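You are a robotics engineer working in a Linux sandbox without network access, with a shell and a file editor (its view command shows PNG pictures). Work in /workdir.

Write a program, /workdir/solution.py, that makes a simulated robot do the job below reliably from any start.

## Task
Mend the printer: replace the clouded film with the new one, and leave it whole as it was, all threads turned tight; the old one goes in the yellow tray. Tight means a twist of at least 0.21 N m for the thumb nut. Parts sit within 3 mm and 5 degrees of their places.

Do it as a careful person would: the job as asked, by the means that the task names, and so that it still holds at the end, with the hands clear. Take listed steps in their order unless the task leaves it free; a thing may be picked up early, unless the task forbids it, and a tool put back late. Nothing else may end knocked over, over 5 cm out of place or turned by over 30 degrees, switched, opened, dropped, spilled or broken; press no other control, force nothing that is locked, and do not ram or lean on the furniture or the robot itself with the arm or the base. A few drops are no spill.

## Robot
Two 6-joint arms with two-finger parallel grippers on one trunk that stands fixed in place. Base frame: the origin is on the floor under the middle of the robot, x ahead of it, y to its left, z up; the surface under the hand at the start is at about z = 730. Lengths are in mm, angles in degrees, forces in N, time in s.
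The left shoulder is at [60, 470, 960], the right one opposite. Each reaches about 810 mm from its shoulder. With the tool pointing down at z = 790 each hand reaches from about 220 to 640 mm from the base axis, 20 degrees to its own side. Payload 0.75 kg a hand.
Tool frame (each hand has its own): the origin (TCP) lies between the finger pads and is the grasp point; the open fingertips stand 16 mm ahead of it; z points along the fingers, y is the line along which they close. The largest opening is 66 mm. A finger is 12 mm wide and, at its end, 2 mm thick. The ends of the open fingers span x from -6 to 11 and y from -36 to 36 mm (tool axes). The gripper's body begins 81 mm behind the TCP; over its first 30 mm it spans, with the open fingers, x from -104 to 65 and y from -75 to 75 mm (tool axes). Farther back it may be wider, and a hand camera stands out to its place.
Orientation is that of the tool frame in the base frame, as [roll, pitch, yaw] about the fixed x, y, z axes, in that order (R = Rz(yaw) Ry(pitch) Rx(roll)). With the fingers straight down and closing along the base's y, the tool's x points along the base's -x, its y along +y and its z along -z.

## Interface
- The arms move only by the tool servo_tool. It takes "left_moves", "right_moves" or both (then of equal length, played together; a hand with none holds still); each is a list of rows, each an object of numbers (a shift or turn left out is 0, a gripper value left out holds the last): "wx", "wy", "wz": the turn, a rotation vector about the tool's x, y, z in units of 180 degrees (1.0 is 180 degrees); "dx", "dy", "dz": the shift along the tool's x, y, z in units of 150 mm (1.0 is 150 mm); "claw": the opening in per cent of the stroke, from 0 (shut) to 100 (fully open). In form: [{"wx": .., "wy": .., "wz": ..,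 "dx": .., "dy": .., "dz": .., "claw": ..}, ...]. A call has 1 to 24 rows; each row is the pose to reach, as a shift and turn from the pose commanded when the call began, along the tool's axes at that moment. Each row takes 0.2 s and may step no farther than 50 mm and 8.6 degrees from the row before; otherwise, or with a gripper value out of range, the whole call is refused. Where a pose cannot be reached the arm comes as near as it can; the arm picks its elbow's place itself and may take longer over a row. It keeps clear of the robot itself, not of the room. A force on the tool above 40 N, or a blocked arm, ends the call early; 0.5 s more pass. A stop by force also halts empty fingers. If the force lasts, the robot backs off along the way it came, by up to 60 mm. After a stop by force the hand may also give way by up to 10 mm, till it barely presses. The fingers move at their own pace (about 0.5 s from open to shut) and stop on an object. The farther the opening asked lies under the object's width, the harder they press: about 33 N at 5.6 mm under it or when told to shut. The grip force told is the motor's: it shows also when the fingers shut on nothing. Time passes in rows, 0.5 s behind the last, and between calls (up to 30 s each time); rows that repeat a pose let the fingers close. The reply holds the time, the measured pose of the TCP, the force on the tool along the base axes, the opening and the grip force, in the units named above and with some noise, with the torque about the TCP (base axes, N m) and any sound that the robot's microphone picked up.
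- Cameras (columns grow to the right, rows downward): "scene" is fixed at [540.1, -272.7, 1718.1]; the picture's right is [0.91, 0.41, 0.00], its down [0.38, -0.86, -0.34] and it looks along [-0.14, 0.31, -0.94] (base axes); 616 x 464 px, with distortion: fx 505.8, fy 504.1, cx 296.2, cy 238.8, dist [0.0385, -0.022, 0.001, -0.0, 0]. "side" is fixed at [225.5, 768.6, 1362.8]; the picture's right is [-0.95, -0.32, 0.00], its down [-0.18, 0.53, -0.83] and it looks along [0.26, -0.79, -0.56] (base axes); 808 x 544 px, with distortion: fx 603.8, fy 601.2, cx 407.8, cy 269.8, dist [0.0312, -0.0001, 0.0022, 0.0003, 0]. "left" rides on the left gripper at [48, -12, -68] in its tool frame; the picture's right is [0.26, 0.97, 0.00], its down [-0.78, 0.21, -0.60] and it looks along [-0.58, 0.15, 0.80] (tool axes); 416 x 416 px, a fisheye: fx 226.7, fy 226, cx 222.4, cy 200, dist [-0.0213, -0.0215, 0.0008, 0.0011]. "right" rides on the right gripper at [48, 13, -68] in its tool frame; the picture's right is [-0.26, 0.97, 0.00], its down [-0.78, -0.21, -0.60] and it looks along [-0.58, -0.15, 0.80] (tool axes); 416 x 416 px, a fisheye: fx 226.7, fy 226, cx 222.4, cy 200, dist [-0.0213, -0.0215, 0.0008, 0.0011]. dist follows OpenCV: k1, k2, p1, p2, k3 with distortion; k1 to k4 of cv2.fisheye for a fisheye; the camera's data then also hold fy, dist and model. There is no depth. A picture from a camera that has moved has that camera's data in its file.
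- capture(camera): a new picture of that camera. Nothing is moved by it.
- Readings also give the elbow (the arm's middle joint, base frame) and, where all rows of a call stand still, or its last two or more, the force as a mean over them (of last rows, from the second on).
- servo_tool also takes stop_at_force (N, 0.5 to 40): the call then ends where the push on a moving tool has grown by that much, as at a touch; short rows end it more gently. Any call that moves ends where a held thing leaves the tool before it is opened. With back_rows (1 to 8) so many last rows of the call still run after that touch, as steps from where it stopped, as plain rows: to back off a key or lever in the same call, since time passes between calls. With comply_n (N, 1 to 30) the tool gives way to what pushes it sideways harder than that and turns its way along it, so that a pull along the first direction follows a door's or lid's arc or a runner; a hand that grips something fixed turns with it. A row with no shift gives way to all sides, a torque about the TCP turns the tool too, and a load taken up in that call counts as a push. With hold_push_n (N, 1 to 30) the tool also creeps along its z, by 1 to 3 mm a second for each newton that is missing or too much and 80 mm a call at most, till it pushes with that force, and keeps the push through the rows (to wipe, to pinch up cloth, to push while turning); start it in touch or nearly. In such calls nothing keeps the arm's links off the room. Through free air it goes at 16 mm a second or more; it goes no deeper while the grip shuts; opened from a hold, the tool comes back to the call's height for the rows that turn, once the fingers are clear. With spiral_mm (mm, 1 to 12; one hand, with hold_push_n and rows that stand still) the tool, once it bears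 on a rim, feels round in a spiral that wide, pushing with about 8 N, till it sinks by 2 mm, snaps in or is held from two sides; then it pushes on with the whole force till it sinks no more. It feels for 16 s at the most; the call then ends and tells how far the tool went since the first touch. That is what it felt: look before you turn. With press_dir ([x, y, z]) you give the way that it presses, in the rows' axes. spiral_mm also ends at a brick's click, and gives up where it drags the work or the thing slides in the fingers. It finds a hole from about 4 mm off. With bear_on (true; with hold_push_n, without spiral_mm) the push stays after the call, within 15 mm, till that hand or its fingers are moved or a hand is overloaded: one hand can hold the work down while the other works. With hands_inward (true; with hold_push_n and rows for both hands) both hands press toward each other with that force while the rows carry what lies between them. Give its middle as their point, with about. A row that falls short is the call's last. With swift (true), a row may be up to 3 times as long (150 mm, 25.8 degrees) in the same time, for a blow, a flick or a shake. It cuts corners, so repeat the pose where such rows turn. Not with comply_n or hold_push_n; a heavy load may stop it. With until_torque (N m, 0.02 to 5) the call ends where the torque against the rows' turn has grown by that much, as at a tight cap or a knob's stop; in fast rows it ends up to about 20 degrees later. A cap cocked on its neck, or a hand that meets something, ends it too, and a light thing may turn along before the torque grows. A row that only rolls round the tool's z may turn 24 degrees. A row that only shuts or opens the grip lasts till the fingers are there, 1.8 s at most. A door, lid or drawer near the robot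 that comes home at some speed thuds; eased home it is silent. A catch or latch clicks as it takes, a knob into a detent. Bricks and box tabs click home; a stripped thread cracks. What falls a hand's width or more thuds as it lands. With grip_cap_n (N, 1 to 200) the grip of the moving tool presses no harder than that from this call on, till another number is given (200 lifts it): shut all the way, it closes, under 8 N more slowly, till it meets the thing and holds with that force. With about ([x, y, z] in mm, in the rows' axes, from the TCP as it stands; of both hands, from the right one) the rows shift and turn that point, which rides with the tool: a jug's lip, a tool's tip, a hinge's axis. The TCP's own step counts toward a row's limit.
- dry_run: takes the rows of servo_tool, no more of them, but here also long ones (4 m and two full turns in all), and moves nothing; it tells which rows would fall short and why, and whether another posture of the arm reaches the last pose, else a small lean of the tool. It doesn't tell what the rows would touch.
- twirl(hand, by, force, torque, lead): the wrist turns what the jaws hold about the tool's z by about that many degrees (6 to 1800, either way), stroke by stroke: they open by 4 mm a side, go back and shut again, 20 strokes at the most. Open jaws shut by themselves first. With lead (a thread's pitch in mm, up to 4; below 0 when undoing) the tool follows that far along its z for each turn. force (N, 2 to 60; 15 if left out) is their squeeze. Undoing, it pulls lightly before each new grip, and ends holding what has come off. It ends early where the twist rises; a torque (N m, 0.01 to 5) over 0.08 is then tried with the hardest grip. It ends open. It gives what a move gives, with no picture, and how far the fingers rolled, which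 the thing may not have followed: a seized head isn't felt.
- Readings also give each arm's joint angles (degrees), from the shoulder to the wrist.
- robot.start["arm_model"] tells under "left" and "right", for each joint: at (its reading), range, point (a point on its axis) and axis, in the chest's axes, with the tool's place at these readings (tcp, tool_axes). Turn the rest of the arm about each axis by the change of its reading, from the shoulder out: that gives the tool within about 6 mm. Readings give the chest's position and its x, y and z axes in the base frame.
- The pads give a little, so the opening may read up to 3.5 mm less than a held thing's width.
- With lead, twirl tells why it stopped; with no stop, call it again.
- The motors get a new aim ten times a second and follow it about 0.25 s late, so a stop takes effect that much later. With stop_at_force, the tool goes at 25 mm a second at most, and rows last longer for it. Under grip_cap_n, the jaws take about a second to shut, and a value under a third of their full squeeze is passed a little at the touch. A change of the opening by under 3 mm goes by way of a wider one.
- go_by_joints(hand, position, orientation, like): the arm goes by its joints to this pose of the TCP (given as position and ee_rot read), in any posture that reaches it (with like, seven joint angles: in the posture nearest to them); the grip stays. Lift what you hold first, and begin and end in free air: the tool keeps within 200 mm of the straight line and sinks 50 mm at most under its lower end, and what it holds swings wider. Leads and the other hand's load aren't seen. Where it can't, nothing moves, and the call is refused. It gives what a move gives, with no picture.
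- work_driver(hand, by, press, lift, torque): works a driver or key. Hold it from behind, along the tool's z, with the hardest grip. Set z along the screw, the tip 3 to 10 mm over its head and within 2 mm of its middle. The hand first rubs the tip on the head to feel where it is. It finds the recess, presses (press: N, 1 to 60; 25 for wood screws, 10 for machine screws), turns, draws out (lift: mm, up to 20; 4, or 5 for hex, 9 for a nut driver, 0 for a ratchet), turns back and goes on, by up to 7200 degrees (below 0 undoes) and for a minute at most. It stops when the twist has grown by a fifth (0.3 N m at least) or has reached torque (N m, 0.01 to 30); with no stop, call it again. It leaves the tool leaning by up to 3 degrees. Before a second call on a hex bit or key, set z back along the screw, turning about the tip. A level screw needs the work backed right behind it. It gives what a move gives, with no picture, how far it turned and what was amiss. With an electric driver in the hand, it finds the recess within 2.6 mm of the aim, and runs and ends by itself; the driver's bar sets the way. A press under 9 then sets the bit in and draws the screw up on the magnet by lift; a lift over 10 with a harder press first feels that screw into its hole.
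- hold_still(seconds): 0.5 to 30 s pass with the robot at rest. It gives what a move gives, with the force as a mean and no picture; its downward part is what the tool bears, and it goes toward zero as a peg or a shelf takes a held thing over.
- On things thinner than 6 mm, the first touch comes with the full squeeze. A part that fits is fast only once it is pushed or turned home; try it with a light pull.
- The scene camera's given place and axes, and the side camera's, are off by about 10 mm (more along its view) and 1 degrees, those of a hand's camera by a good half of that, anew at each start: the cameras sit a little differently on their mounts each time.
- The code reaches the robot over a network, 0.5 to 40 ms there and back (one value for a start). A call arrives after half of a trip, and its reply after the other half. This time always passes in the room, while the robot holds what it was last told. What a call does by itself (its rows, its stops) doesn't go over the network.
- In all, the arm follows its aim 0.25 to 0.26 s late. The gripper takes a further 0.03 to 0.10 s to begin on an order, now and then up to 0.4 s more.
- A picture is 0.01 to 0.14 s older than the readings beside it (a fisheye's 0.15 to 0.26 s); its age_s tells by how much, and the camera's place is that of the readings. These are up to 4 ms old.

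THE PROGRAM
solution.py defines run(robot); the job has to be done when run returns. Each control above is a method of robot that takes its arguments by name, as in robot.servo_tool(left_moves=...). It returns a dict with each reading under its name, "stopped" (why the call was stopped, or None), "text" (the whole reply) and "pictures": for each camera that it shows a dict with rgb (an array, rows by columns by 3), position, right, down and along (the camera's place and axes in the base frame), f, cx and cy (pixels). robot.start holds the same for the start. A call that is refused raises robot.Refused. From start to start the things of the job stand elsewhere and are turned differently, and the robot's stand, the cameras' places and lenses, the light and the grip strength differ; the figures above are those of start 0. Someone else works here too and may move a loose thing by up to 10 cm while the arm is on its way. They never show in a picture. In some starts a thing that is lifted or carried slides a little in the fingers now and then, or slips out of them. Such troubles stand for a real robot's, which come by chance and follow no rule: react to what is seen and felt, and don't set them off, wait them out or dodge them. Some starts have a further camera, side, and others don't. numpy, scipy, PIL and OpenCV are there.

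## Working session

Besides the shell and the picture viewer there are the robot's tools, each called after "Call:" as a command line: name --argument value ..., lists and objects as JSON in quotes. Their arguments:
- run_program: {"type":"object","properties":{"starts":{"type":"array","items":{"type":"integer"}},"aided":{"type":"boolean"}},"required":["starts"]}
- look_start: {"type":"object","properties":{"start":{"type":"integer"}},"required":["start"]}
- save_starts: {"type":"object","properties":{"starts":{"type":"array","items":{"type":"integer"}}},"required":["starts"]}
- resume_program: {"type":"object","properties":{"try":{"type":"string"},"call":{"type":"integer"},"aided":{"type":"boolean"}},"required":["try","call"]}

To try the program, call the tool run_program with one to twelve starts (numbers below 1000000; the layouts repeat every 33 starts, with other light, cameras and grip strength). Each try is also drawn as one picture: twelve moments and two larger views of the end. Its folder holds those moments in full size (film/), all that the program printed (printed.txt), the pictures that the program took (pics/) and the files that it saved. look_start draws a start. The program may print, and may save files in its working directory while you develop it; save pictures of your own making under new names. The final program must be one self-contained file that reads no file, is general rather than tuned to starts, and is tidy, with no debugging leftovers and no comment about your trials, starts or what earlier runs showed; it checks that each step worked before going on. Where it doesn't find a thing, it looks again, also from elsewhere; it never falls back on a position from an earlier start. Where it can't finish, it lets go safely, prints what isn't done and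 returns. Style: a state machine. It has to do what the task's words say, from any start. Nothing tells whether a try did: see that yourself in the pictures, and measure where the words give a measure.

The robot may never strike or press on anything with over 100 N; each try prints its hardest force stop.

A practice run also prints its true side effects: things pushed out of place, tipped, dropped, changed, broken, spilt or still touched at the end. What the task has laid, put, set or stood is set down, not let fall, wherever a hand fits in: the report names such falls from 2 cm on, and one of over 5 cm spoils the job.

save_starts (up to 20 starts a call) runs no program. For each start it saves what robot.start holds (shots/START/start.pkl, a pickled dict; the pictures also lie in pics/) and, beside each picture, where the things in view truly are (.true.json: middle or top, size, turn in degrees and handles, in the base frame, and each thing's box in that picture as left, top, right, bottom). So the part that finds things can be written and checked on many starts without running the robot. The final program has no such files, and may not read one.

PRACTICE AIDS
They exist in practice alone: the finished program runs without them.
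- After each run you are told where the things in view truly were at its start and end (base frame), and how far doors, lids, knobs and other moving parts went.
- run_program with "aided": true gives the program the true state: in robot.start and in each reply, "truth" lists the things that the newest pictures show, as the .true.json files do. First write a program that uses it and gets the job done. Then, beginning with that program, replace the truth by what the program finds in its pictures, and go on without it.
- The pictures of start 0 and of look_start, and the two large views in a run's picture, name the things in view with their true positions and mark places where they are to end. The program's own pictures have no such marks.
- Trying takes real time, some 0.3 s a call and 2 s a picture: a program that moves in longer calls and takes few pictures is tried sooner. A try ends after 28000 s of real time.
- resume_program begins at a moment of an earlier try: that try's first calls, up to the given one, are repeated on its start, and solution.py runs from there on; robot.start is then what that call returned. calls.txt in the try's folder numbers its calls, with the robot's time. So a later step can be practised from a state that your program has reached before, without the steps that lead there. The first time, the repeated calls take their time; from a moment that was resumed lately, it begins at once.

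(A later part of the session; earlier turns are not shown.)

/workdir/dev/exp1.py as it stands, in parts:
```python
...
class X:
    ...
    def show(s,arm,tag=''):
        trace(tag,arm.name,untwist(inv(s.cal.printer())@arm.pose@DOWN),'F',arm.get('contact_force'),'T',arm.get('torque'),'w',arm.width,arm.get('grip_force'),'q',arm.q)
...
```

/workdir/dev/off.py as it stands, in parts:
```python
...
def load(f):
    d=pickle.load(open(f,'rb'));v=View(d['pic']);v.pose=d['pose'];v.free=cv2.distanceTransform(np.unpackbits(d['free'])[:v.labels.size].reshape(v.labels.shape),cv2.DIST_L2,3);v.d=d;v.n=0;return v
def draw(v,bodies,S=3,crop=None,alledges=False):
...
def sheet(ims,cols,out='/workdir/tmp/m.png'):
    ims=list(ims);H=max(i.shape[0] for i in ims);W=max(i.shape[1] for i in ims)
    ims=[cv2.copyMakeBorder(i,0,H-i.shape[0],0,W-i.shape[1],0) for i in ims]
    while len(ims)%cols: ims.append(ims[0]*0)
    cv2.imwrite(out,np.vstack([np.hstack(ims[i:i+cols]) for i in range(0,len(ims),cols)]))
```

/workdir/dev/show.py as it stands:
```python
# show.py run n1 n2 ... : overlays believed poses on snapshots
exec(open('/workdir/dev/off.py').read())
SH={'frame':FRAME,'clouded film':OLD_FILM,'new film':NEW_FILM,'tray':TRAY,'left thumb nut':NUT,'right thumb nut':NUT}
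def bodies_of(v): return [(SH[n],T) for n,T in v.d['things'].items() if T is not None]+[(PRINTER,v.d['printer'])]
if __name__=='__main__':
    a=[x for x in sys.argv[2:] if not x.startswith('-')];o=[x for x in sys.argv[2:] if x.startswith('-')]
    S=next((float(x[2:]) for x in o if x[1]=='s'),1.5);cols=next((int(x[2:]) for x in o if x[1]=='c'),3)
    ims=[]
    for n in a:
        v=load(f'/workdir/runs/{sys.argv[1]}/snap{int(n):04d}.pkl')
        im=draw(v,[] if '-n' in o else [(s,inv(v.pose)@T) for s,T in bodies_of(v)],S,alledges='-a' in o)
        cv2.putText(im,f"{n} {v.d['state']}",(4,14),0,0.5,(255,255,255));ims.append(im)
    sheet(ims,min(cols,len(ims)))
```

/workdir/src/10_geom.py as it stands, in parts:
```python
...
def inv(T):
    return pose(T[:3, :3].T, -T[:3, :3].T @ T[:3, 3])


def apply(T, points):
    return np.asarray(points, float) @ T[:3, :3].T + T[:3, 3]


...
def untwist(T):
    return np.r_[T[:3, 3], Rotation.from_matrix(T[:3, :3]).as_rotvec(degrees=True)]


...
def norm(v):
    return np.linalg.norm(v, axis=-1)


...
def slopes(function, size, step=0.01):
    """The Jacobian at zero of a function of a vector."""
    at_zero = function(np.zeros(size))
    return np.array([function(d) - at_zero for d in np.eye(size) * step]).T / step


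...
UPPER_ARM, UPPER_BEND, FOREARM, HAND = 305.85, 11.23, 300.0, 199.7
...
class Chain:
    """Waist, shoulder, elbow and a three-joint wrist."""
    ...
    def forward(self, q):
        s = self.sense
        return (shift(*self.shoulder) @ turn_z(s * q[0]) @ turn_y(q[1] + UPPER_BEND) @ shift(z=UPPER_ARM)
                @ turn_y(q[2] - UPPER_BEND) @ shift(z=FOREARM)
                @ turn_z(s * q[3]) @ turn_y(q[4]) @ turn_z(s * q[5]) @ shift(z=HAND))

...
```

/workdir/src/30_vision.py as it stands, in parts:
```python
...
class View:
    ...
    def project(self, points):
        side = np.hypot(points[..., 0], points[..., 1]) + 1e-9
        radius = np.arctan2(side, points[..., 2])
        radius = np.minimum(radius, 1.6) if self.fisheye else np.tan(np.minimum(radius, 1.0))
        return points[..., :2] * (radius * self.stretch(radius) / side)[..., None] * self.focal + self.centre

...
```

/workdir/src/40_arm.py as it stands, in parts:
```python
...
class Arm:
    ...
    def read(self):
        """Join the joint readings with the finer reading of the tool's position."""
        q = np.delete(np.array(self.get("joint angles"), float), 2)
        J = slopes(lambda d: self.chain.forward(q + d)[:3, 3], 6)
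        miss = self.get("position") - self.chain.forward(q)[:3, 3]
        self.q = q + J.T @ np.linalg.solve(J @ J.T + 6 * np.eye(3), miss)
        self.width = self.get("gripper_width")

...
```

Call:
run_program --starts '[0,10,31,7]' --aided true

```text
start 0: the program ran to its end; ended at 385 s after 243 calls; force stops 0; side effects: none; picture: runs/018_start0/film.png
truly, at the start (base frame, mm): new film middle [458.0, -214.0, 740.0], turned 2.0 degrees; vat frame middle [433.0, -25.0, 809.0], turned -90.0 degrees; thumb nut middle [433.0, 61.0, 832.0], turned -90.0 degrees; thumb nut middle [433.0, -111.0, 832.0], turned -90.0 degrees; clouded film middle [423.0, -25.0, 800.0], turned -90.0 degrees; yellow tray top [405.0, 225.0, 734.0], turned -90.0 degrees; yellow tray middle [405.0, 225.0, 742.0], turned -90.0 degrees; small printer middle [455.0, -25.0, 837.0], turned -90.0 degrees
truly, at the end (base frame, mm): new film middle [421.0, -24.0, 830.0], turned -90.0 degrees; vat frame middle [282.0, -159.0, 743.0], turned 90.0 degrees; thumb nut middle [285.0, 91.0, 740.0], turned 0.0 degrees; thumb nut middle [286.0, 6.0, 740.0], turned 61.0 degrees; clouded film middle [412.0, 225.0, 744.0], turned 0.0 degrees; yellow tray top [405.0, 225.0, 734.0], turned -90.0 degrees; small printer middle [455.0, -25.0, 837.0], turned -90.0 degrees; yellow tray middle [405.0, 225.0, 742.0], turned -90.0 degrees; printed van middle [335.0, 515.0, 739.0], turned 10.0 degrees; magnet tin middle [455.0, 510.0, 738.0], turned -98.0 degrees; brown parts box right side middle [383.0, 616.0, 731.0], turned to 0.0 degrees (shut 90.0, open 0.0); brown parts box right back ear middle [467.0, 616.0, 731.0], turned to 0.0 degrees (shut 90.0, open 0.0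); brown parts box right front ear middle [296.0, 616.0, 731.0], turned to -0.0 degrees (shut 90.0, open 0.0); brown parts box right lid wing middle [549.0, 627.0, 731.0], turned to 0.0 degrees (shut 90.0, open 0.0); brown parts box middle [383.0, 720.0, 731.0], turned -90.0 degrees; brown parts box back wall middle [467.0, 720.0, 731.0], turned to -0.0 degrees (shut 90.0, open 0.0)
truly, parts that move: brown parts box right side turns from 90 (shut) to 0 (open) degrees: 0 at the start, 0 to 0 on the way, 0 at the end; brown parts box right back ear turns from 90 (shut) to 0 (open) degrees: 0 at the start, 0 to 0 on the way, 0 at the end; brown parts box right front ear turns from 90 (shut) to 0 (open) degrees: -0 at the start, -0 to -0 on the way, -0 at the end; brown parts box right lid wing turns from 90 (shut) to 0 (open) degrees: 0 at the start, 0 to 0 on the way, 0 at the end; brown parts box back wall turns from 90 (shut) to 0 (open) degrees: -0 at the start, -0 to -0 on the way, -0 at the end; brown parts box front wall turns from 90 (shut) to 0 (open) degrees: -0 at the start, -0 to -0 on the way, -0 at the end
set_down: the frame is not where it was set down
mount: the new film is not down in its place
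pick: the new film is not where it was

start 10: the program ran to its end; ended at 536 s after 371 calls; force stops 0; side effects: vat nut is still touched; vat nut does not stay where it was left; picture: runs/018_start10/film.png
truly, at the start (base frame, mm): new film middle [412.0, -337.0, 740.0], turned 29.0 degrees; vat frame middle [483.0, -75.0, 809.0], turned -90.0 degrees; thumb nut middle [483.0, 11.0, 832.0], turned -90.0 degrees; thumb nut middle [483.0, -161.0, 832.0], turned -90.0 degrees; clouded film middle [473.0, -75.0, 800.0], turned -90.0 degrees; yellow tray top [455.0, 175.0, 734.0], turned -90.0 degrees; yellow tray middle [455.0, 175.0, 742.0], turned -90.0 degrees; small printer middle [505.0, -75.0, 837.0], turned -90.0 degrees
truly, at the end (base frame, mm): new film middle [471.0, -75.0, 800.0], turned -90.0 degrees; vat frame middle [482.0, -74.0, 809.0], turned -90.0 degrees; thumb nut middle [379.0, 46.0, 740.0], turned -57.0 degrees; thumb nut middle [482.0, -160.0, 862.0], turned -173.0 degrees; clouded film middle [453.0, 176.0, 744.0], turned -1.0 degrees; yellow tray top [455.0, 175.0, 734.0], turned -90.0 degrees; small printer middle [504.0, -74.0, 837.0], turned -90.0 degrees; printed van middle [385.0, 465.0, 739.0], turned 10.0 degrees; brown parts box right front ear middle [347.0, 566.0, 731.0], turned to -0.0 degrees (shut 90.0, open 0.0); brown parts box right side middle [433.0, 566.0, 731.0], turned to 0.0 degrees (shut 90.0, open 0.0); yellow tray middle [455.0, 175.0, 742.0], turned -90.0 degrees; magnet tin middle [505.0, 460.0, 738.0], turned -98.0 degrees; brown parts box right back ear middle [517.0, 566.0, 731.0], turned to 0.0 degrees (shut 90.0, open 0.0); sealed resin bottle middle [840.0, -300.0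, 822.0], turned -98.0 degrees; brown parts box front wall middle [349.0, 670.0, 731.0], turned to -0.0 degrees (shut 90.0, open 0.0); brown parts box middle [433.0, 670.0, 731.0], turned -90.0 degrees
truly, parts that move: brown parts box right side turns from 90 (shut) to 0 (open) degrees: 0 at the start, 0 to 0 on the way, 0 at the end; brown parts box right front ear turns from 90 (shut) to 0 (open) degrees: -0 at the start, -0 to -0 on the way, -0 at the end; brown parts box right back ear turns from 90 (shut) to 0 (open) degrees: 0 at the start, 0 to 0 on the way, 0 at the end; brown parts box front wall turns from 90 (shut) to 0 (open) degrees: -0 at the start, -0 to -0 on the way, -0 at the end; brown parts box wall top turns from 90 (shut) to 0 (open) degrees: -0 at the start, -0 to -0 on the way, -0 at the end; brown parts box inner wall turns from 90 (shut) to 0 (open) degrees: 0 at the start, 0 to 0 on the way, 0 at the end
mount: the printer is not where it was
mount: the printer is not where it was
mount: the printer is not where it was

start 31: the program ran to its end; ended at 241 s after 154 calls; force stops 0; side effects: vat wall is still touched; picture: runs/018_start31/film.png
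truly, at the start (base frame, mm): new film middle [400.0, -179.0, 740.0], turned 10.0 degrees; vat frame middle [383.0, 25.0, 809.0], turned -90.0 degrees; thumb nut middle [383.0, 111.0, 832.0], turned -90.0 degrees; thumb nut middle [383.0, -61.0, 832.0], turned -90.0 degrees; clouded film middle [373.0, 25.0, 800.0], turned -90.0 degrees; yellow tray top [355.0, 275.0, 734.0], turned -90.0 degrees; small printer middle [405.0, 25.0, 837.0], turned -90.0 degrees; yellow tray middle [355.0, 275.0, 742.0], turned -90.0 degrees; vat film leaflet middle [672.0, 218.0, 863.0], turned -80.0 degrees
truly, at the end (base frame, mm): new film middle [400.0, -179.0, 740.0], turned 10.0 degrees; vat frame middle [381.0, 22.0, 890.0], turned -90.0 degrees; thumb nut middle [273.0, 146.0, 740.0], turned 60.0 degrees; thumb nut middle [263.0, -90.0, 740.0], turned 30.0 degrees; clouded film middle [373.0, 25.0, 800.0], turned -90.0 degrees; yellow tray top [355.0, 275.0, 734.0], turned -90.0 degrees; small printer middle [405.0, 25.0, 837.0], turned -90.0 degrees; yellow tray middle [355.0, 275.0, 742.0], turned -90.0 degrees; magnet tin middle [405.0, 560.0, 738.0], turned -98.0 degrees; printed van middle [285.0, 565.0, 739.0], turned 10.0 degrees; brown parts box right back ear middle [417.0, 666.0, 731.0], turned to 0.0 degrees (shut 90.0, open 0.0); brown parts box right side middle [333.0, 666.0, 731.0], turned to 0.0 degrees (shut 90.0, open 0.0); vat film leaflet middle [672.0, 218.0, 863.0], turned -80.0 degrees; brown parts box right lid wing middle [499.0, 677.0, 731.0], turned to 0.0 degrees (shut 90.0, open 0.0); brown parts box right front ear middle [246.0, 666.0, 731.0], turned to -0.0 degrees (shut 90.0, open 0.0); brown parts box back wall middle [417.0, 770.0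, 731.0], turned to -0.0 degrees (shut 90.0, open 0.0)
truly, parts that move: brown parts box right back ear turns from 90 (shut) to 0 (open) degrees: 0 at the start, 0 to 0 on the way, 0 at the end; brown parts box right side turns from 90 (shut) to 0 (open) degrees: 0 at the start, 0 to 0 on the way, 0 at the end; brown parts box right lid wing turns from 90 (shut) to 0 (open) degrees: 0 at the start, 0 to 0 on the way, 0 at the end; brown parts box right front ear turns from 90 (shut) to 0 (open) degrees: -0 at the start, -0 to -0 on the way, -0 at the end; brown parts box back wall turns from 90 (shut) to 0 (open) degrees: -0 at the start, -0 to -0 on the way, -0 at the end
set_down: the right arm finds no clear way
set_down: the right arm finds no clear way
set_down: the right arm finds no clear way

start 7: the program ran to its end; ended at 534 s after 379 calls; force stops 0; side effects: vat nut is still touched; picture: runs/018_start7/film.png
truly, at the start (base frame, mm): new film middle [383.0, -190.0, 740.0], turned -9.0 degrees; vat frame middle [433.0, 75.0, 809.0], turned -90.0 degrees; thumb nut middle [433.0, 161.0, 832.0], turned -90.0 degrees; thumb nut middle [433.0, -11.0, 832.0], turned -90.0 degrees; clouded film middle [423.0, 75.0, 800.0], turned -90.0 degrees; yellow tray top [405.0, 325.0, 734.0], turned -90.0 degrees; small printer middle [455.0, 75.0, 837.0], turned -90.0 degrees; yellow tray middle [405.0, 325.0, 742.0], turned -90.0 degrees; vat film leaflet middle [735.0, 232.0, 863.0], turned -94.0 degrees
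truly, at the end (base frame, mm): new film middle [422.0, 75.0, 800.0], turned -90.0 degrees; vat frame middle [432.0, 75.0, 809.0], turned -90.0 degrees; thumb nut middle [336.0, 207.0, 740.0], turned -91.0 degrees; thumb nut middle [433.0, -7.0, 841.0], turned 19.0 degrees; clouded film middle [410.0, 328.0, 744.0], turned 0.0 degrees; yellow tray top [405.0, 325.0, 734.0], turned -90.0 degrees; small printer middle [454.0, 74.0, 837.0], turned -90.0 degrees; yellow tray middle [405.0, 325.0, 742.0], turned -90.0 degrees; magnet tin middle [455.0, 610.0, 738.0], turned -98.0 degrees; printed van middle [335.0, 615.0, 739.0], turned 10.0 degrees; vat film leaflet middle [735.0, 232.0, 863.0], turned -94.0 degrees; sealed resin bottle middle [790.0, -150.0, 822.0], turned -98.0 degrees; brown parts box right side middle [383.0, 716.0, 731.0], turned to 0.0 degrees (shut 90.0, open 0.0); brown parts box right back ear middle [467.0, 716.0, 731.0], turned to 0.0 degrees (shut 90.0, open 0.0); brown parts box right front ear middle [296.0, 716.0, 731.0], turned to -0.0 degrees (shut 90.0, open 0.0); brown parts box right lid wing middle [549.0, 727.0, 731.0], turned to 0.0 degrees (shut 90.0, open 0.0)
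truly, parts that move: brown parts box right side turns from 90 (shut) to 0 (open) degrees: 0 at the start, 0 to 0 on the way, 0 at the end; brown parts box right back ear turns from 90 (shut) to 0 (open) degrees: 0 at the start, 0 to 0 on the way, 0 at the end; brown parts box right front ear turns from 90 (shut) to 0 (open) degrees: -0 at the start, -0 to -0 on the way, -0 at the end; brown parts box right lid wing turns from 90 (shut) to 0 (open) degrees: 0 at the start, 0 to 0 on the way, 0 at the end
mount: the right thumb nut missed a stud
mount: the right thumb nut missed a stud
mount: the right thumb nut missed a stud
```

```bash
cd /workdir && cat > dev/around.sh <<'EOF'
#!/bin/bash
# around.sh RUN [before] [after]: log lines around troubles
grep -B${2:-12} -A${3:-2} TROUBLE /workdir/runs/$1/log.txt | cut -c1-190
EOF
chmod +x dev/around.sh; dev/around.sh 018_start0 26 2 | tail -95
```

```text
[128 216s]   search scene tray q 0.89 72 [405.29 220.19 728.78] 89 err [ 0.3 -4.8 -1.2] 89 tilt 0
[128 216s] STATE pick frame cpu 17
[128 216s]   plan frame right yaw -90 lean -10 NoneType [ 276.   -165.    728.65] 179
[128 216s]   route right 828.6547859007626 23 [30. 30.]
[131 225s]   look right q 0.93 309 [ 0.41  0.24  0.29 -0.14 -0.13 -0.05]
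[133 227s]   look right q 0.98 299 [-0.03  0.11  0.24 -0.08 -0.   -0.07]
[135 230s]    settled 1 [-0.59 -0.06 -0.66 -0.03 -0.11  0.04]
[136 231s]   grip 8.2 33.1
[137 232s]    slide 9.6 lag 4.2 [-0.24 -1.08] [4.2, 6.9, -12.0]
[138 234s]    slide 19.2 lag 5.8 [-0.13 -0.99] [2.1, 2.9, -12.9]
[139 235s]    slide 28.8 lag 5.4 [-0.34 -1.04] [2.3, 3.7, -13.0]
[140 237s]    slide 38.4 lag 4.9 [-0.12 -1.02] [5.2, 8.9, -9.6]
[141 238s]    slide 48.0 lag 5.0 [-1.59 -1.21] [0.2, 0.6, -11.1]
[142 238s]   look right q 1.00 130 [-0.39 -0.19  1.08 -0.03 -0.07  0.14]
[142 238s]   measure frame q 0.98 178 [-0.34  0.34 -0.35  0.23 -0.26  0.2 ] err [-0.1 -5.5 -2.5] -0 tilt 1
[142 238s] STATE set_down frame cpu 18
[142 238s]   route right 968.4474742315831 34 [ 8. 30.]
[145 247s]   look right q 0.83 15 [-0.52  0.82  1.3   0.23 -0.    0.02]
[145 247s]   measure frame q 0.91 176 [-0.11 -0.52  0.32 -0.39  0.17 -0.12] err [-2.4 -3.9 -1.4] -1 tilt 1
[147 250s]    slide -4.8 lag -1.1 [0.3  0.34] [-1.9, -1.2, 4.2]
[148 250s]    slide -9.5 lag -1.3 [0.6  0.94] [0.6, 0.6, 4.9]
[149 251s]    slide -14.3 lag 0.6 [0.79 1.07] [-0.1, 1.2, 6.6]
[150 252s]    slide -19.0 lag 5.0 [1.53 1.52] [-10.9, -12.5, 15.9]
[151 254s]    slide -23.8 lag 9.6 [1.82 1.82] [-9.5, -10.8, 26.1]
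[155 258s]   look right q 0.97 33 [-0.34  1.62  1.64  0.25  0.03 -0.1 ]
[155 258s]   search right frame NOT FOUND
[155 258s] TROUBLE the frame is not where it was set down
[155 258s] STATE recover frame cpu 19
[159 262s] STATE decide frame cpu 19
--
[202 326s] STATE mount new film cpu 29
[202 326s]   route right 989.1629906762378 25 [21. 18.]
[205 333s]   look right q 0.96 72 [ 0.95  0.23  0.49  0.04  0.1  -0.07]
[205 333s]   measure new film q 1.00 119 [-0.06 -0.21  0.01 -0.    0.06 -0.04] err [-1.3 -5.8 -2.6] -0 tilt 1
[206 334s]    settled 1 [ 0.16 -0.27 -1.03 -0.18  0.07  0.11]
[207 334s]   look right q 1.00 68 [-0.7   0.03 -0.34  0.04  0.08 -0.06]
[207 334s]   measure new film q 1.00 125 [-0.01 -0.03  0.01 -0.01 -0.04 -0.02] err [-0.  -6.6 -1.4] -1 tilt 1
[207 334s]   offsets [ 1.13 -0.29  5.66  0.87 -0.29  5.27]
[212 338s]    settled 4 [-0.67 -0.97 -0.81 -0.08  0.12 -0.04]
[213 338s]   look right q 1.00 71 [ 1.76  0.24  0.98  0.02 -0.21  0.04]
[213 338s]   measure new film q 1.00 119 [ 0.   -0.02  0.01 -0.01  0.01 -0.01] err [-1.9 -6.2 -2.6] -1 tilt 1
[213 338s]   offsets [-2.31 -1.07  1.58 -2.19 -1.08  1.01]
[214 339s]    settled 1 [-0.18  0.13 -0.28  0.1  -0.09 -0.1 ]
[215 339s]   look right q 1.00 69 [ 0.18  0.36  0.18  0.06 -0.01 -0.13]
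[215 339s]   measure new film q 1.00 125 [-0.01 -0.02  0.03  0.01 -0.03 -0.02] err [-1.5 -6.2 -3.1] -1 tilt 1
[215 339s]   offsets [ 0.02 -0.11  2.78  0.38 -0.11  3.1 ]
[216 340s]    slide -4.0 lag 0.5 [-0.37  0.34] [2.9, 2.7, 5.6]
[217 340s]    slide -8.0 lag 1.6 [0.71 0.39] [-1.7, -3.3, 5.3]
[218 342s]    slide -11.9 lag 2.5 [0.96 0.22] [-3.7, -6.3, 5.6]
[219 342s]   look right q 0.99 70 [ 0.19 -0.03  0.08 -0.01 -0.   -0.07]
[219 342s]   measure new film q 1.00 124 [ 0.11 -0.15  0.64  0.99 -0.68 -0.27] err [-1.4 -6.3 -2.5] -0 tilt 3
[219 342s]   offsets [ 0.5   0.03 -7.72  2.59 -0.05 -2.97]
[220 343s]    slide -6.8 lag 4.9 [0.51 0.34] [3.0, 5.6, 12.1]
[221 345s]    slide -13.6 lag 10.3 [1.4 0.9] [3.7, 6.6, 16.5]
[225 349s]   look right q 0.95 163 [ 0.01  0.04  2.45 -0.08 -0.24 -0.25]
[225 349s]   search right new film NOT FOUND
[225 349s] TROUBLE the new film is not down in its place
[225 349s] STATE recover new film cpu 32
[229 354s] STATE decide new film cpu 32
--
[230 354s] STATE find new film cpu 35
[230 354s]   route right 0 14 [30. 30.]
[232 360s]   search scene new film q 0.62 119 [426.01 -22.85 788.74] -1 err [ -5.    1.3 -31.3] -1 tilt 20
[232 360s]   route right 0 11 [30. 30.]
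[234 365s]   look right q 0.96 125 [ 2.01 -0.03 -1.13  0.11  0.2   0.09]
[234 365s]   search right new film NOT FOUND
[234 365s]   route right 0 6 [30. 30.]
[236 369s]   look right q 0.93 129 [ 3.   -0.12 -1.51 -0.02 -0.16 -0.33]
[236 369s]   search right new film NOT FOUND
[236 369s]   route right 0 6 [30. 30.]
[238 373s]   look right q 0.96 130 [-0.11  0.21  0.21  0.22  0.07  0.11]
[238 373s]   search right new film NOT FOUND
[238 373s]   route right 0 6 [30. 30.]
[240 376s]   look right q 0.90 81 [-1.66 -0.01  1.04  0.05 -0.3  -0.28]
[240 376s]   search right new film q 0.57 26 [ 566.91 -135.84  729.64] -99 err [ 147.4 -101.9  -90.4] -99 tilt 20
[240 376s] STATE decide new film cpu 41
[241 376s]   search scene left thumb nut q 0.89 8 [285.34  86.32 728.29] 2 err [ 0.3 -4.6 -1.7] 2 tilt 0
[241 376s]   search scene frame q 0.51 59 [ 288.04 -163.98  729.62] 0 err [ 6.  -5.  -0.4] -0 tilt 0
[241 376s]   search scene clouded film q 0.98 189 [415.03 227.75 734.23] 89 err [ 2.8 -7.3  0.2] -1 tilt 0
[241 376s]   search scene new film q 0.62 121 [426.29 -23.18 789.62] -1 err [ -4.7   0.9 -30.4] -1 tilt 20
[241 376s]   search scene tray q 0.90 72 [405.43 219.86 729.18] 89 err [ 0.4 -5.1 -0.8] 89 tilt 0
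[241 376s] STATE pick new film cpu 45
[241 376s]   plan new film right yaw 90 lean 0 Printer [0. 0. 0.] 0
[241 376s]   route right 0 8 [30. 30.]
[243 384s]   look right q 0.38 30 [ 0.59  1.93  1.84  0.59  0.2  -0.52]
[243 384s]   search right new film NOT FOUND
[243 384s] TROUBLE the new film is not where it was
[243 384s] STATE recover new film cpu 47
```

```bash
cd /workdir && export OMP_NUM_THREADS=1 OPENBLAS_NUM_THREADS=1 && python3 dev/show.py 018_start0 155 215 219 225 234 240 -s1.1 -c3
```

```text
(no output)
```

View /workdir/tmp/m.png

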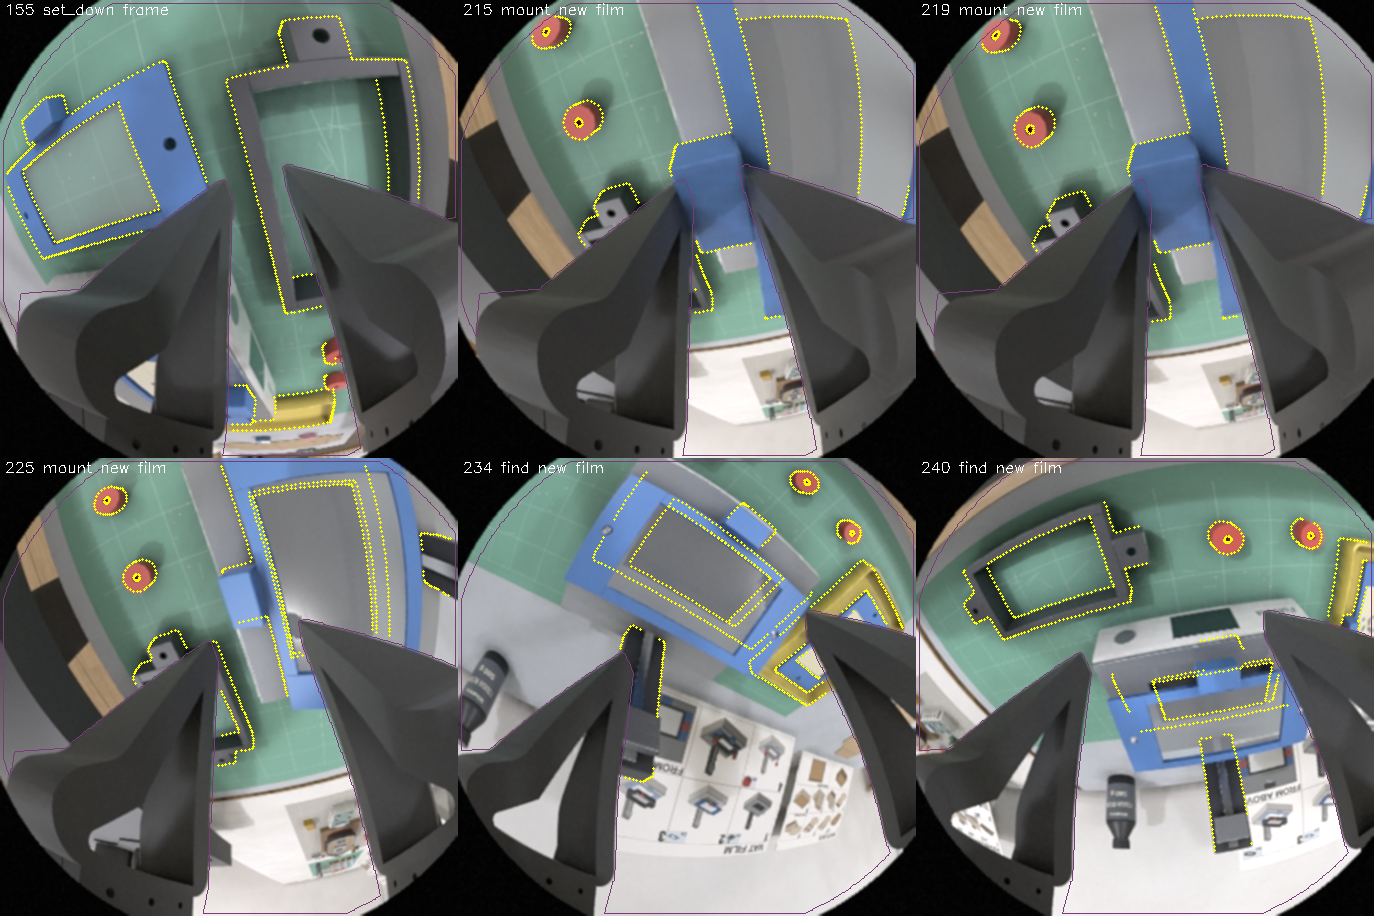

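```bash
cd /workdir && grep -n "STATE mount" runs/018_start7/log.txt runs/018_start10/log.txt | cut -c1-100; awk '/STATE mount new film/{p=1} p' runs/018_start7/log.txt | grep -v "search scene\|route" | cut -c1-150 | grep "offsets\|slide -\|STATE\|TROUBLE\|nut"
```

```text
runs/018_start7/log.txt:263:[243 394s] STATE mount new film cpu 28
runs/018_start7/log.txt:309:[282 439s] STATE mount frame cpu 36
runs/018_start7/log.txt:352:[319 484s] STATE mount right thumb nut cpu 42
runs/018_start7/log.txt:383:[344 504s] STATE mount right thumb nut cpu 47
runs/018_start7/log.txt:410:[362 519s] STATE mount right thumb nut cpu 52
runs/018_start10/log.txt:297:[282 428s] STATE mount new film cpu 32
runs/018_start10/log.txt:342:[320 472s] STATE mount frame cpu 40
runs/018_start10/log.txt:398:[356 513s] STATE mount right thumb nut cpu 48
runs/018_start10/log.txt:414:[363 524s] STATE mount right thumb nut cpu 53
runs/018_start10/log.txt:430:[369 532s] STATE mount right thumb nut cpu 57
[243 394s] STATE mount new film cpu 28
[251 402s]   offsets [-0.32 -1.11  4.97 -0.57 -1.12  3.32]
[257 406s]   offsets [-0.31 -0.66  3.31  0.73 -0.67  2.99]
[259 407s]   offsets [-0.01 -0.47  3.28  0.4  -0.47  3.34]
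[260 408s]    slide -4.1 lag -0.0 [-0.57  0.8 ] [1.8, 3.5, 5.5]
[261 409s]    slide -8.2 lag 0.2 [-0.47  0.57] [2.5, 3.9, 4.8]
[262 410s]    slide -12.3 lag -0.9 [-0.35  0.47] [2.4, 4.0, 4.8]
[263 410s]   offsets [-0.11  0.72 -9.94 -0.04  0.71 -8.94]
[264 411s]    slide -7.3 lag -0.9 [ 0.62 -0.61] [2.8, 4.0, 5.0]
[265 413s]    slide -14.6 lag -0.3 [ 0.65 -0.31] [2.4, 3.4, 4.8]
[266 414s]    slide -21.9 lag -2.0 [ 0.2  -0.87] [-8.9, -13.6, 1.8]
[267 415s]    slide -29.2 lag -0.4 [ 0.48 -0.48] [2.8, 3.7, 4.2]
[268 417s]    slide -36.6 lag 3.9 [1.02 0.36] [-0.7, -0.6, 8.5]
[272 420s] STATE decide new film cpu 30
[273 420s] STATE pick frame cpu 32
[282 439s] STATE mount frame cpu 36
[291 454s]   offsets [-0.11  0.91  3.81 -0.35  0.91  4.7 ]
[297 458s]   offsets [-1.08  0.83  1.44 -1.38  0.83  3.02]
[300 460s]   offsets [0.99 0.74 1.95 0.44 0.73 3.56]
[301 461s]    slide -3.9 lag 1.0 [-0.04 -0.34] [2.4, -2.4, 4.0]
[302 461s]    slide -7.8 lag -0.1 [-0.02 -0.99] [2.3, -4.5, 3.6]
[303 462s]    slide -11.8 lag -0.0 [-0.14 -0.99] [3.2, -3.6, 5.8]
[304 462s]   offsets [ 1.14  0.48 -9.99  0.35  0.47 -8.37]
[305 464s]    slide -7.7 lag 6.2 [-0.39 -0.33] [-4.0, 3.1, 11.4]
[309 468s] STATE decide frame cpu 39
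[310 468s] STATE pick right thumb nut cpu 41
[310 468s]   plan right thumb nut right yaw 15 lean 20 Printer [  0. -86.  32.] 110
[313 478s]   search right right thumb nut q 0.96 67 [458.72 -89.13 730.16] 61 err [7.6 1.8 0.2] 2 tilt 0
[315 480s]   search right right thumb nut q 0.95 77 [458.21 -89.33 729.62] 60 err [ 7.1  1.6 -0.4] 1 tilt 0
[319 484s]   measure right thumb nut q 1.00 58 [ 0.18 -0.25 -0.03 -0.34  0.34 -0.23] err [ 7.4  1.8 -0.7] 1 tilt 0
[319 484s] STATE mount right thumb nut cpu 42
[321 488s]   measure right thumb nut q 1.00 54 [ 0.06  0.13  0.35  0.53 -1.57 -0.3 ] err [ 6.5  1.5 -0.3] 1 tilt 1
[327 492s]   measure right thumb nut q 1.00 53 [-0.35  0.07  0.28  0.21  0.16 -0.1 ] err [6.1 2.2 0.4] 0 tilt 2
[327 492s]   offsets [-0.45 -0.61  6.65]
[332 495s]   measure right thumb nut q 1.00 54 [ 0.12 -0.07 -0.07  0.   -0.01  0.03] err [7.5 1.4 0. ] 0 tilt 2
[332 495s]   offsets [ 1.36 -0.1   3.36]
[336 498s]   measure right thumb nut q 1.00 53 [-0.11  0.04  0.03  0.01  0.21  0.08] err [6.5 1.3 0.4] 0 tilt 2
[336 498s]   offsets [-0.56 -0.19  3.78]
[337 499s]    slide -4.3 lag 0.2 [ 0.77 -0.34] [-15.6, -16.5, 3.8]
[338 500s]    slide -8.5 lag 4.4 [2.17 2.96] [4.8, 3.4, 8.9]
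[339 501s]    slide -12.8 lag 8.6 [2.46 3.11] [8.5, 8.6, 14.6]
[340 501s]   measure right thumb nut q 1.00 53 [ 0.03  0.03  0.06  0.13 -0.3   0.14] err [6.9 1.7 0.4] 1 tilt 1
[340 501s]   offsets [ 2.06  3.49 -0.23]
[340 501s] TROUBLE the right thumb nut missed a stud
[340 501s] STATE recover right thumb nut cpu 44
[343 504s]   measure right thumb nut q 1.00 53 [ 0.49 -0.04 -0.36 -0.19 -0.26 -0.15] err [ 6.3  1.4 -0.6] 1 tilt 1
[344 504s]   plan right thumb nut right yaw 16 lean 19 Printer [  0. -86.  32.] 111
[344 504s] STATE mount right thumb nut cpu 47
[346 508s]   measure right thumb nut q 1.00 53 [-0.31 -0.03  0.16 -0.12  0.32 -0.03] err [6.6 1.9 0.5] 0 tilt 2
[352 512s]   measure right thumb nut q 1.00 52 [-0.16  0.02  0.19  0.03 -0.07  0.04] err [ 5.6  1.9 -0.3] 0 tilt 2
[352 512s]   offsets [ 0.17 -0.61  7.18]
[354 513s]   measure right thumb nut q 1.00 54 [-0.07  0.06  0.01  0.21  0.19  0.05] err [6.6 1.9 2.5] 0 tilt 2
[354 513s]   offsets [0.33 0.44 5.96]
[355 514s]    slide -3.7 lag -0.5 [-0.28 -0.55] [9.0, 8.9, 10.4]
[356 515s]    slide -7.5 lag 3.5 [0.59 0.52] [-15.7, -17.5, 3.5]
[357 517s]    slide -11.2 lag 7.0 [0.68 0.55] [16.0, 13.7, 15.2]
[358 517s]   measure right thumb nut q 1.00 54 [ 0.15 -0.06 -0.09 -0.07 -0.21  0.07] err [5.7 1.4 0.4] 0 tilt 1
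[358 517s]   offsets [ 0.5   1.04 -0.07]
[358 517s] TROUBLE the right thumb nut missed a stud
[358 517s] STATE recover right thumb nut cpu 49
[361 519s]   measure right thumb nut q 1.00 53 [ 0.48 -0.04 -0.36 -0.26 -0.22 -0.15] err [ 5.9  1.9 -0.1] 0 tilt 1
[362 519s]   plan right thumb nut right yaw 15 lean 19 Printer [  0. -86.  32.] 111
[362 519s] STATE mount right thumb nut cpu 52
[364 523s]   measure right thumb nut q 1.00 55 [-0.28  0.01  0.18 -0.02  0.28 -0.09] err [ 5.5  1.8 -0.3] 0 tilt 2
[370 527s]   measure right thumb nut q 1.00 52 [-0.07  0.14  0.09  0.34 -0.18  0.12] err [5.6 1.8 2. ] 1 tilt 2
[370 527s]   offsets [ 1.57  4.44 12.56]
[376 531s]   measure right thumb nut q 1.00 51 [-0.11 -0.11  0.06 -0.04  0.16 -0.07] err [5.6 2.8 0.9] 0 tilt 2
[376 531s]   offsets [-0.32  2.32  3.45]
[377 532s]    slide -4.2 lag 1.3 [ 0.61 -0.02] [5.6, 4.7, 6.9]
[378 534s]    slide -8.3 lag 5.3 [0.95 1.27] [15.8, 15.7, 14.1]
[379 534s]   measure right thumb nut q 1.00 54 [-0.21  0.04  0.17  0.11  0.14  0.09] err [5.2 1.3 0.2] 1 tilt 2
[379 534s]   offsets [ 1.42  2.93 -0.11]
[379 534s] TROUBLE the right thumb nut missed a stud
[379 534s] STATE recover right thumb nut cpu 53
```

```bash
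cd /workdir && export OMP_NUM_THREADS=1 OPENBLAS_NUM_THREADS=1 && sed -n '297,412p' runs/018_start10/log.txt | grep -v "search scene\|route\|settled" | cut -c1-130 | grep "offsets\|slide -\|STATE\|TROUBLE\|35[6-9] "; python3 dev/show.py 018_start10 358 -s1.4; cp tmp/m.png tmp/a.png;  python3 dev/show.py 018_start7 321 358 -s1.4; python3 -c "
import cv2,numpy as np
cv2.imwrite('tmp/m.png',np.hstack([cv2.imread('tmp/a.png'),cv2.imread('tmp/m.png')]))"
```

```text
[282 428s] STATE mount new film cpu 32
[288 436s]   offsets [-1.13 -0.33  6.2  -1.32 -0.34  5.27]
[294 439s]   offsets [1.02 0.33 3.94 1.07 0.33 4.  ]
[298 442s]   offsets [0.21 0.02 3.53 0.06 0.02 3.15]
[299 443s]    slide -4.1 lag 0.1 [-0.8   0.19] [4.6, 4.9, 5.5]
[300 444s]    slide -8.2 lag -0.4 [-1.04 -0.25] [5.1, 4.3, 5.3]
[301 444s]    slide -12.3 lag -1.0 [-1.14 -0.81] [-14.6, -16.0, 0.5]
[302 444s]   offsets [ -0.39  -0.49 -10.01  -0.06  -0.49 -10.57]
[303 446s]    slide -7.1 lag -0.2 [-0.11 -0.05] [2.6, 2.2, 4.9]
[304 447s]    slide -14.3 lag -0.1 [-0.16 -0.48] [4.8, 5.3, 5.8]
[305 448s]    slide -21.4 lag -0.3 [-0.26 -0.49] [2.4, 2.6, 4.3]
[306 450s]    slide -28.6 lag 0.0 [-0.17 -0.43] [2.5, 0.9, 5.1]
[307 451s]    slide -35.7 lag 3.0 [ 0.38 -0.22] [3.9, 2.7, 7.4]
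[311 456s] STATE decide new film cpu 34
[312 456s] STATE pick frame cpu 37
[320 472s] STATE mount frame cpu 40
[325 477s]   offsets [-0.26  0.46  4.54 -0.55  0.46  4.16]
[327 478s]   offsets [0.97 0.15 4.81 0.64 0.15 4.53]
[329 479s]   offsets [ 0.06 -0.43  4.81  0.51 -0.43  4.35]
[330 480s]    slide -3.4 lag -1.0 [ 0.13 -0.07] [3.0, 2.6, 5.1]
[331 480s]    slide -6.8 lag -1.2 [0.36 0.28] [3.9, 3.7, 4.4]
[332 481s]    slide -10.2 lag 1.7 [-0.03  0.4 ] [9.2, 9.6, 1.8]
[333 482s]    slide -13.6 lag 0.4 [-0.21  0.08] [-2.8, -2.5, 4.6]
[334 482s]   offsets [-0.39 -0.23 -8.18 -0.26 -0.23 -8.11]
[335 484s]    slide -8.0 lag 0.5 [0.19 0.22] [6.2, 5.3, 4.0]
[336 485s]    slide -15.9 lag 0.4 [0.18 0.18] [5.4, 5.2, 4.1]
[337 487s]    slide -23.9 lag -0.6 [0.19 0.53] [5.1, 3.5, 4.6]
[338 488s]    slide -31.9 lag 4.1 [0.72 0.88] [2.0, 2.8, 9.9]
[342 492s] STATE decide frame cpu 42
[343 492s] STATE find right thumb nut cpu 44
[347 502s] STATE decide right thumb nut cpu 45
[348 502s] STATE pick right thumb nut cpu 47
[356 513s]   look right q 0.84 114 [ 0.73  0.28 -0.29 -0.31  0.27 -0.31]
[356 513s]   measure right thumb nut q 1.00 54 [-0.    0.56  0.12  0.43 -0.64  0.25] err [ 2.5 -3.7 -1.9] -1 tilt 0
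[356 513s] STATE mount right thumb nut cpu 48
[359 520s]   look right q 0.45 120 [-0.61 -0.15 -1.   -0.1   0.27  0.05]
[359 520s]   look right q 0.45 119 [-0.64 -0.15 -1.04 -0.1   0.24  0.07]
[359 520s]   look right q 0.13 16 [-296.87 -158.97    1.36    0.15    0.06   -2.56]
[359 520s]   look right q 0.15 19 [-315.27 -103.2     0.6    -0.11   -0.01   -0.28]
[359 520s]   look right q 0.00 0 [0. 0. 0. 0. 0. 0.]
[359 520s] TROUBLE the printer is not where it was
[359 520s] STATE recover right thumb nut cpu 50Traceback (most recent call last):
  File "/workdir/dev/show.py", line 10, in <module>
    v=load(f'/workdir/runs/{sys.argv[1]}/snap{int(n):04d}.pkl')
  File "<string>", line 4, in load
FileNotFoundError: [Errno 2] No such file or directory: '/workdir/runs/018_start10/snap0358.pkl'
Traceback (most recent call last):
  File "<string>", line 3, in <module>
    cv2.imwrite('tmp/m.png',np.hstack([cv2.imread('tmp/a.png'),cv2.imread('tmp/m.png')]))
                            ~~~~~~~~~^^^^^^^^^^^^^^^^^^^^^^^^^^^^^^^^^^^^^^^^^^^^^^^^^^^
ValueError: all the input array dimensions except for the concatenation axis must match exactly, but along dimension 0, the array at index 0 has size 916 and the array at index 1 has size 582
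```

View /workdir/tmp/m.png

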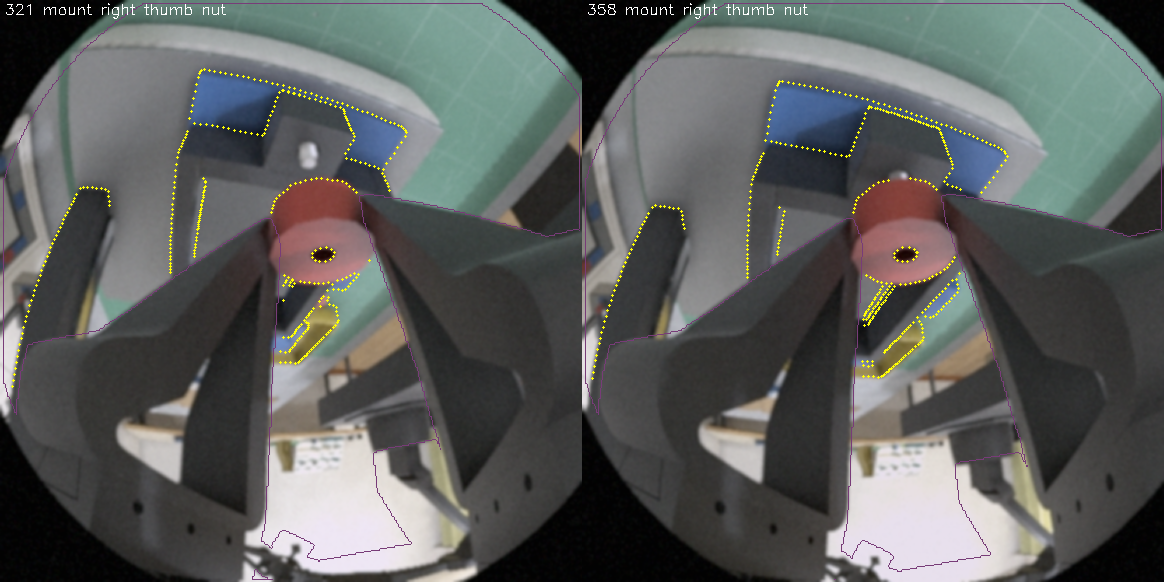

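```bash
cd /workdir && export OMP_NUM_THREADS=1 OPENBLAS_NUM_THREADS=1 && cat > tmp/t.py <<'EOF'
__name__='x'
exec(open('/workdir/dev/show.py').read())
v=load('runs/018_start10/snap0359.pkl');a=draw(v,[(s,inv(v.pose)@T) for s,T in bodies_of(v)],1.5)
ims=[]
for f,y in (('018_start7/snap0321',-86),('018_start10/snap0359',-86),('018_start0/snap0234',-86),('018_start7/snap0272',-86)):
    v=load(f'runs/{f}.pkl');p=v.project(apply(inv(v.pose)@v.d['printer'],(0,y,37)))
    ims.append(draw(v,[],6,crop=(p[0],p[1],26)))
sheet(ims,2);b=cv2.imread('tmp/m.png');sheet([a,b],2)
EOF
python3 tmp/t.py
```

```text
(no output)
```

View /workdir/tmp/m.png

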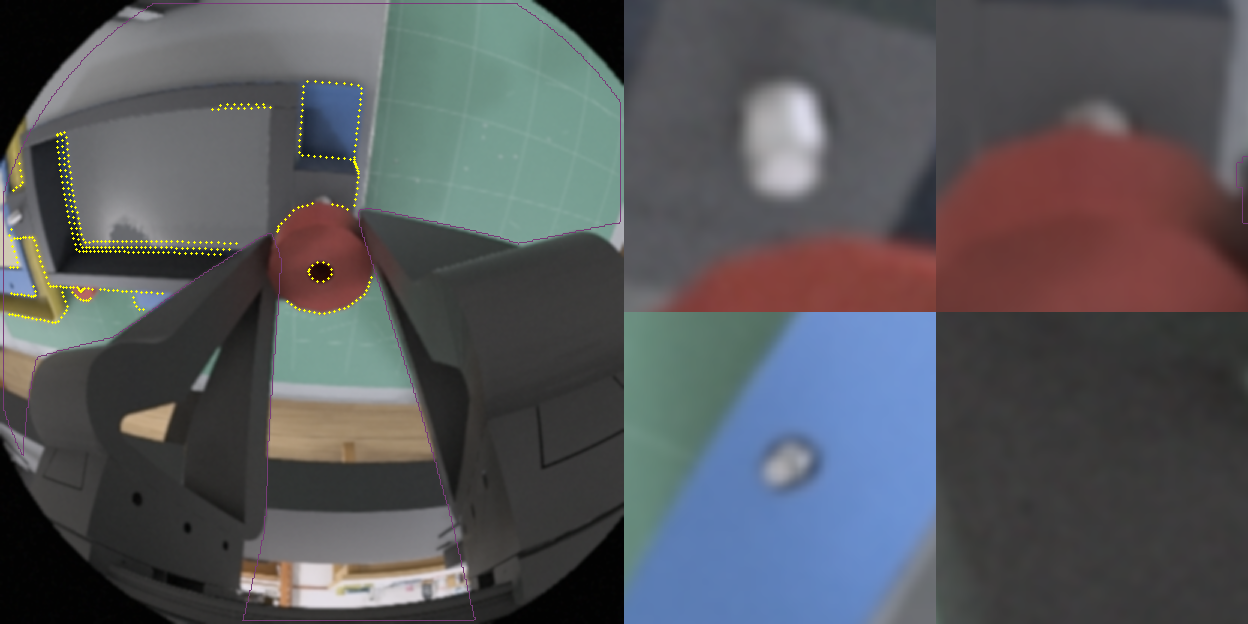

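```bash
cd /workdir && export OMP_NUM_THREADS=1 OPENBLAS_NUM_THREADS=1 && cat > dev/stiff.py <<'EOF'
exec(open('/workdir/dev/off.py').read())
def recs(run):
    f=open(f'/workdir/runs/{run}/raw.pkl','rb')
    while True:
        try: yield pickle.load(f)
        except EOFError: return
if __name__=='__main__':
  for run in sys.argv[1:]:
    st=pickle.load(open(f'/workdir/shots/{int(run.split("start")[1])%33}/start.pkl','rb'))
    for name in ('left','right'):
        m=st['arm_model'][name];ch=Chain(np.add(st['chest position'],m['point'][1]),np.sign(m['axis'][0][2]))
        D=[];T=[]
        for n,c,a,r,cmd in recs(run):
            if c!='servo_tool' or name+'_moves' not in a or n<8: continue
            q=np.delete(r[name+'_joint angles'],2);A=ch.forward(q)
            J=slopes(lambda d:np.r_[(ch.forward(q+d)-A)[:3,3]/1000,np.radians(untwist(ch.forward(q+d)@inv(A))[3:])],6)*57.296
            T.append(-J.T@np.r_[r[name+'_contact_force'],r[name+'_torque']]);
            reach=norm((apply(A,(0,0,-HAND/2))-ch.shoulder)[:2])/1000
            D.append(np.r_[cmd[name]-q,reach])
        D=np.array(D);T=np.array(T);out=[]
        for j in range(6):
            ok=np.abs(D[:,j])<4
            X=np.c_[T[ok,j],np.ones(ok.sum()),D[ok,6]];b=np.linalg.lstsq(X,D[ok,j],rcond=None)[0]
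            out.append('%.3f (%.2f %.2f r%.2f sd%.2f)'%(*b,np.std(X@b-D[ok,j]),np.std(D[ok,j])))
        print(run,name,'deg/Nm:',' | '.join(out))
EOF
python3 dev/stiff.py 018_start0 018_start7 018_start10; python3 dev/refit.py 018_start0:155:frame; cat dev/refit.py
```

```text
018_start0 left deg/Nm: 0.047 (-0.30 0.51 r0.10 sd0.11) | 0.227 (0.28 -3.09 r0.68 sd1.00) | 0.039 (0.19 -0.88 r0.28 sd0.32) | -0.017 (0.25 -0.39 r0.21 sd0.22) | -0.001 (-0.86 1.62 r0.24 sd0.27) | 4.357 (-0.74 1.57 r0.30 sd0.36)
018_start0 right deg/Nm: 0.136 (0.26 -0.46 r0.09 sd0.11) | 0.247 (-0.34 -1.75 r0.68 sd1.00) | 0.071 (-0.04 -0.73 r0.26 sd0.35) | 0.206 (-0.49 0.93 r0.18 sd0.20) | 0.019 (-0.81 1.67 r0.33 sd0.35) | 3.128 (1.11 -2.04 r0.32 sd0.41)
018_start7 left deg/Nm: 0.161 (-0.11 0.18 r0.10 sd0.11) | 0.282 (0.08 -2.47 r0.64 sd1.02) | 0.092 (-0.05 -0.56 r0.24 sd0.37) | 0.229 (-0.06 0.18 r0.15 sd0.15) | 0.004 (-0.85 1.62 r0.30 sd0.32) | 1.761 (0.15 -0.25 r0.29 sd0.30)
018_start7 right deg/Nm: 0.058 (0.17 -0.29 r0.13 sd0.15) | 0.059 (-0.19 -1.78 r0.95 sd0.97) | 0.035 (-0.18 -0.03 r0.46 sd0.48) | 0.492 (0.02 0.09 r0.26 sd0.28) | -0.011 (-0.68 0.94 r0.34 sd0.35) | 2.377 (0.26 -0.46 r0.27 sd0.30)
018_start10 left deg/Nm: 0.051 (-0.10 0.21 r0.12 sd0.16) | -0.006 (-0.41 -0.86 r0.97 sd0.97) | 0.096 (0.31 -1.45 r0.34 sd0.54) | 0.365 (-0.31 0.62 r0.25 sd0.28) | -0.078 (-1.09 1.76 r0.41 sd0.50) | 0.490 (0.32 -0.41 r0.28 sd0.28)
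018_start10 right deg/Nm: 0.170 (-0.07 0.07 r0.11 sd0.13) | 0.231 (0.12 -2.43 r0.62 sd0.95) | 0.085 (-0.23 0.14 r0.24 sd0.38) | 0.009 (0.18 -0.31 r0.21 sd0.21) | 0.005 (-0.67 1.13 r0.32 sd0.33) | 2.090 (-0.06 0.10 r0.30 sd0.31)
018_start0:155:frame 0.41 86 [-0.96  1.76  0.4  -0.36 -0.26  0.77]
# refit.py run:n:thing ... : refit a thing in snapshots and draw
exec(open('/workdir/dev/show.py').read().split("if __name__")[0])
ims=[]
for a in sys.argv[1:]:
    r,n,name=a.split(':');v=load(f'/workdir/runs/{r}/snap{int(n):04d}.pkl')
    sh,T=(PRINTER,v.d['printer']) if name=='printer' else next((SH[k],T) for k,T in v.d['things'].items() if k.startswith(name))
    o=[b for b in bodies_of(v) if b[1] is not T]
    f=Fit(v,[(sh,shift())],T,spread((8,8,2,1,1,10)),o,14);print(a,round(f.quality,2),f.count,untwist(inv(T)@f.pose))
    ims.append(draw(v,[(s,inv(v.pose)@P) for s,P in [(sh,f.pose)]+o],1.5)[:440])
sheet(ims,3)
```

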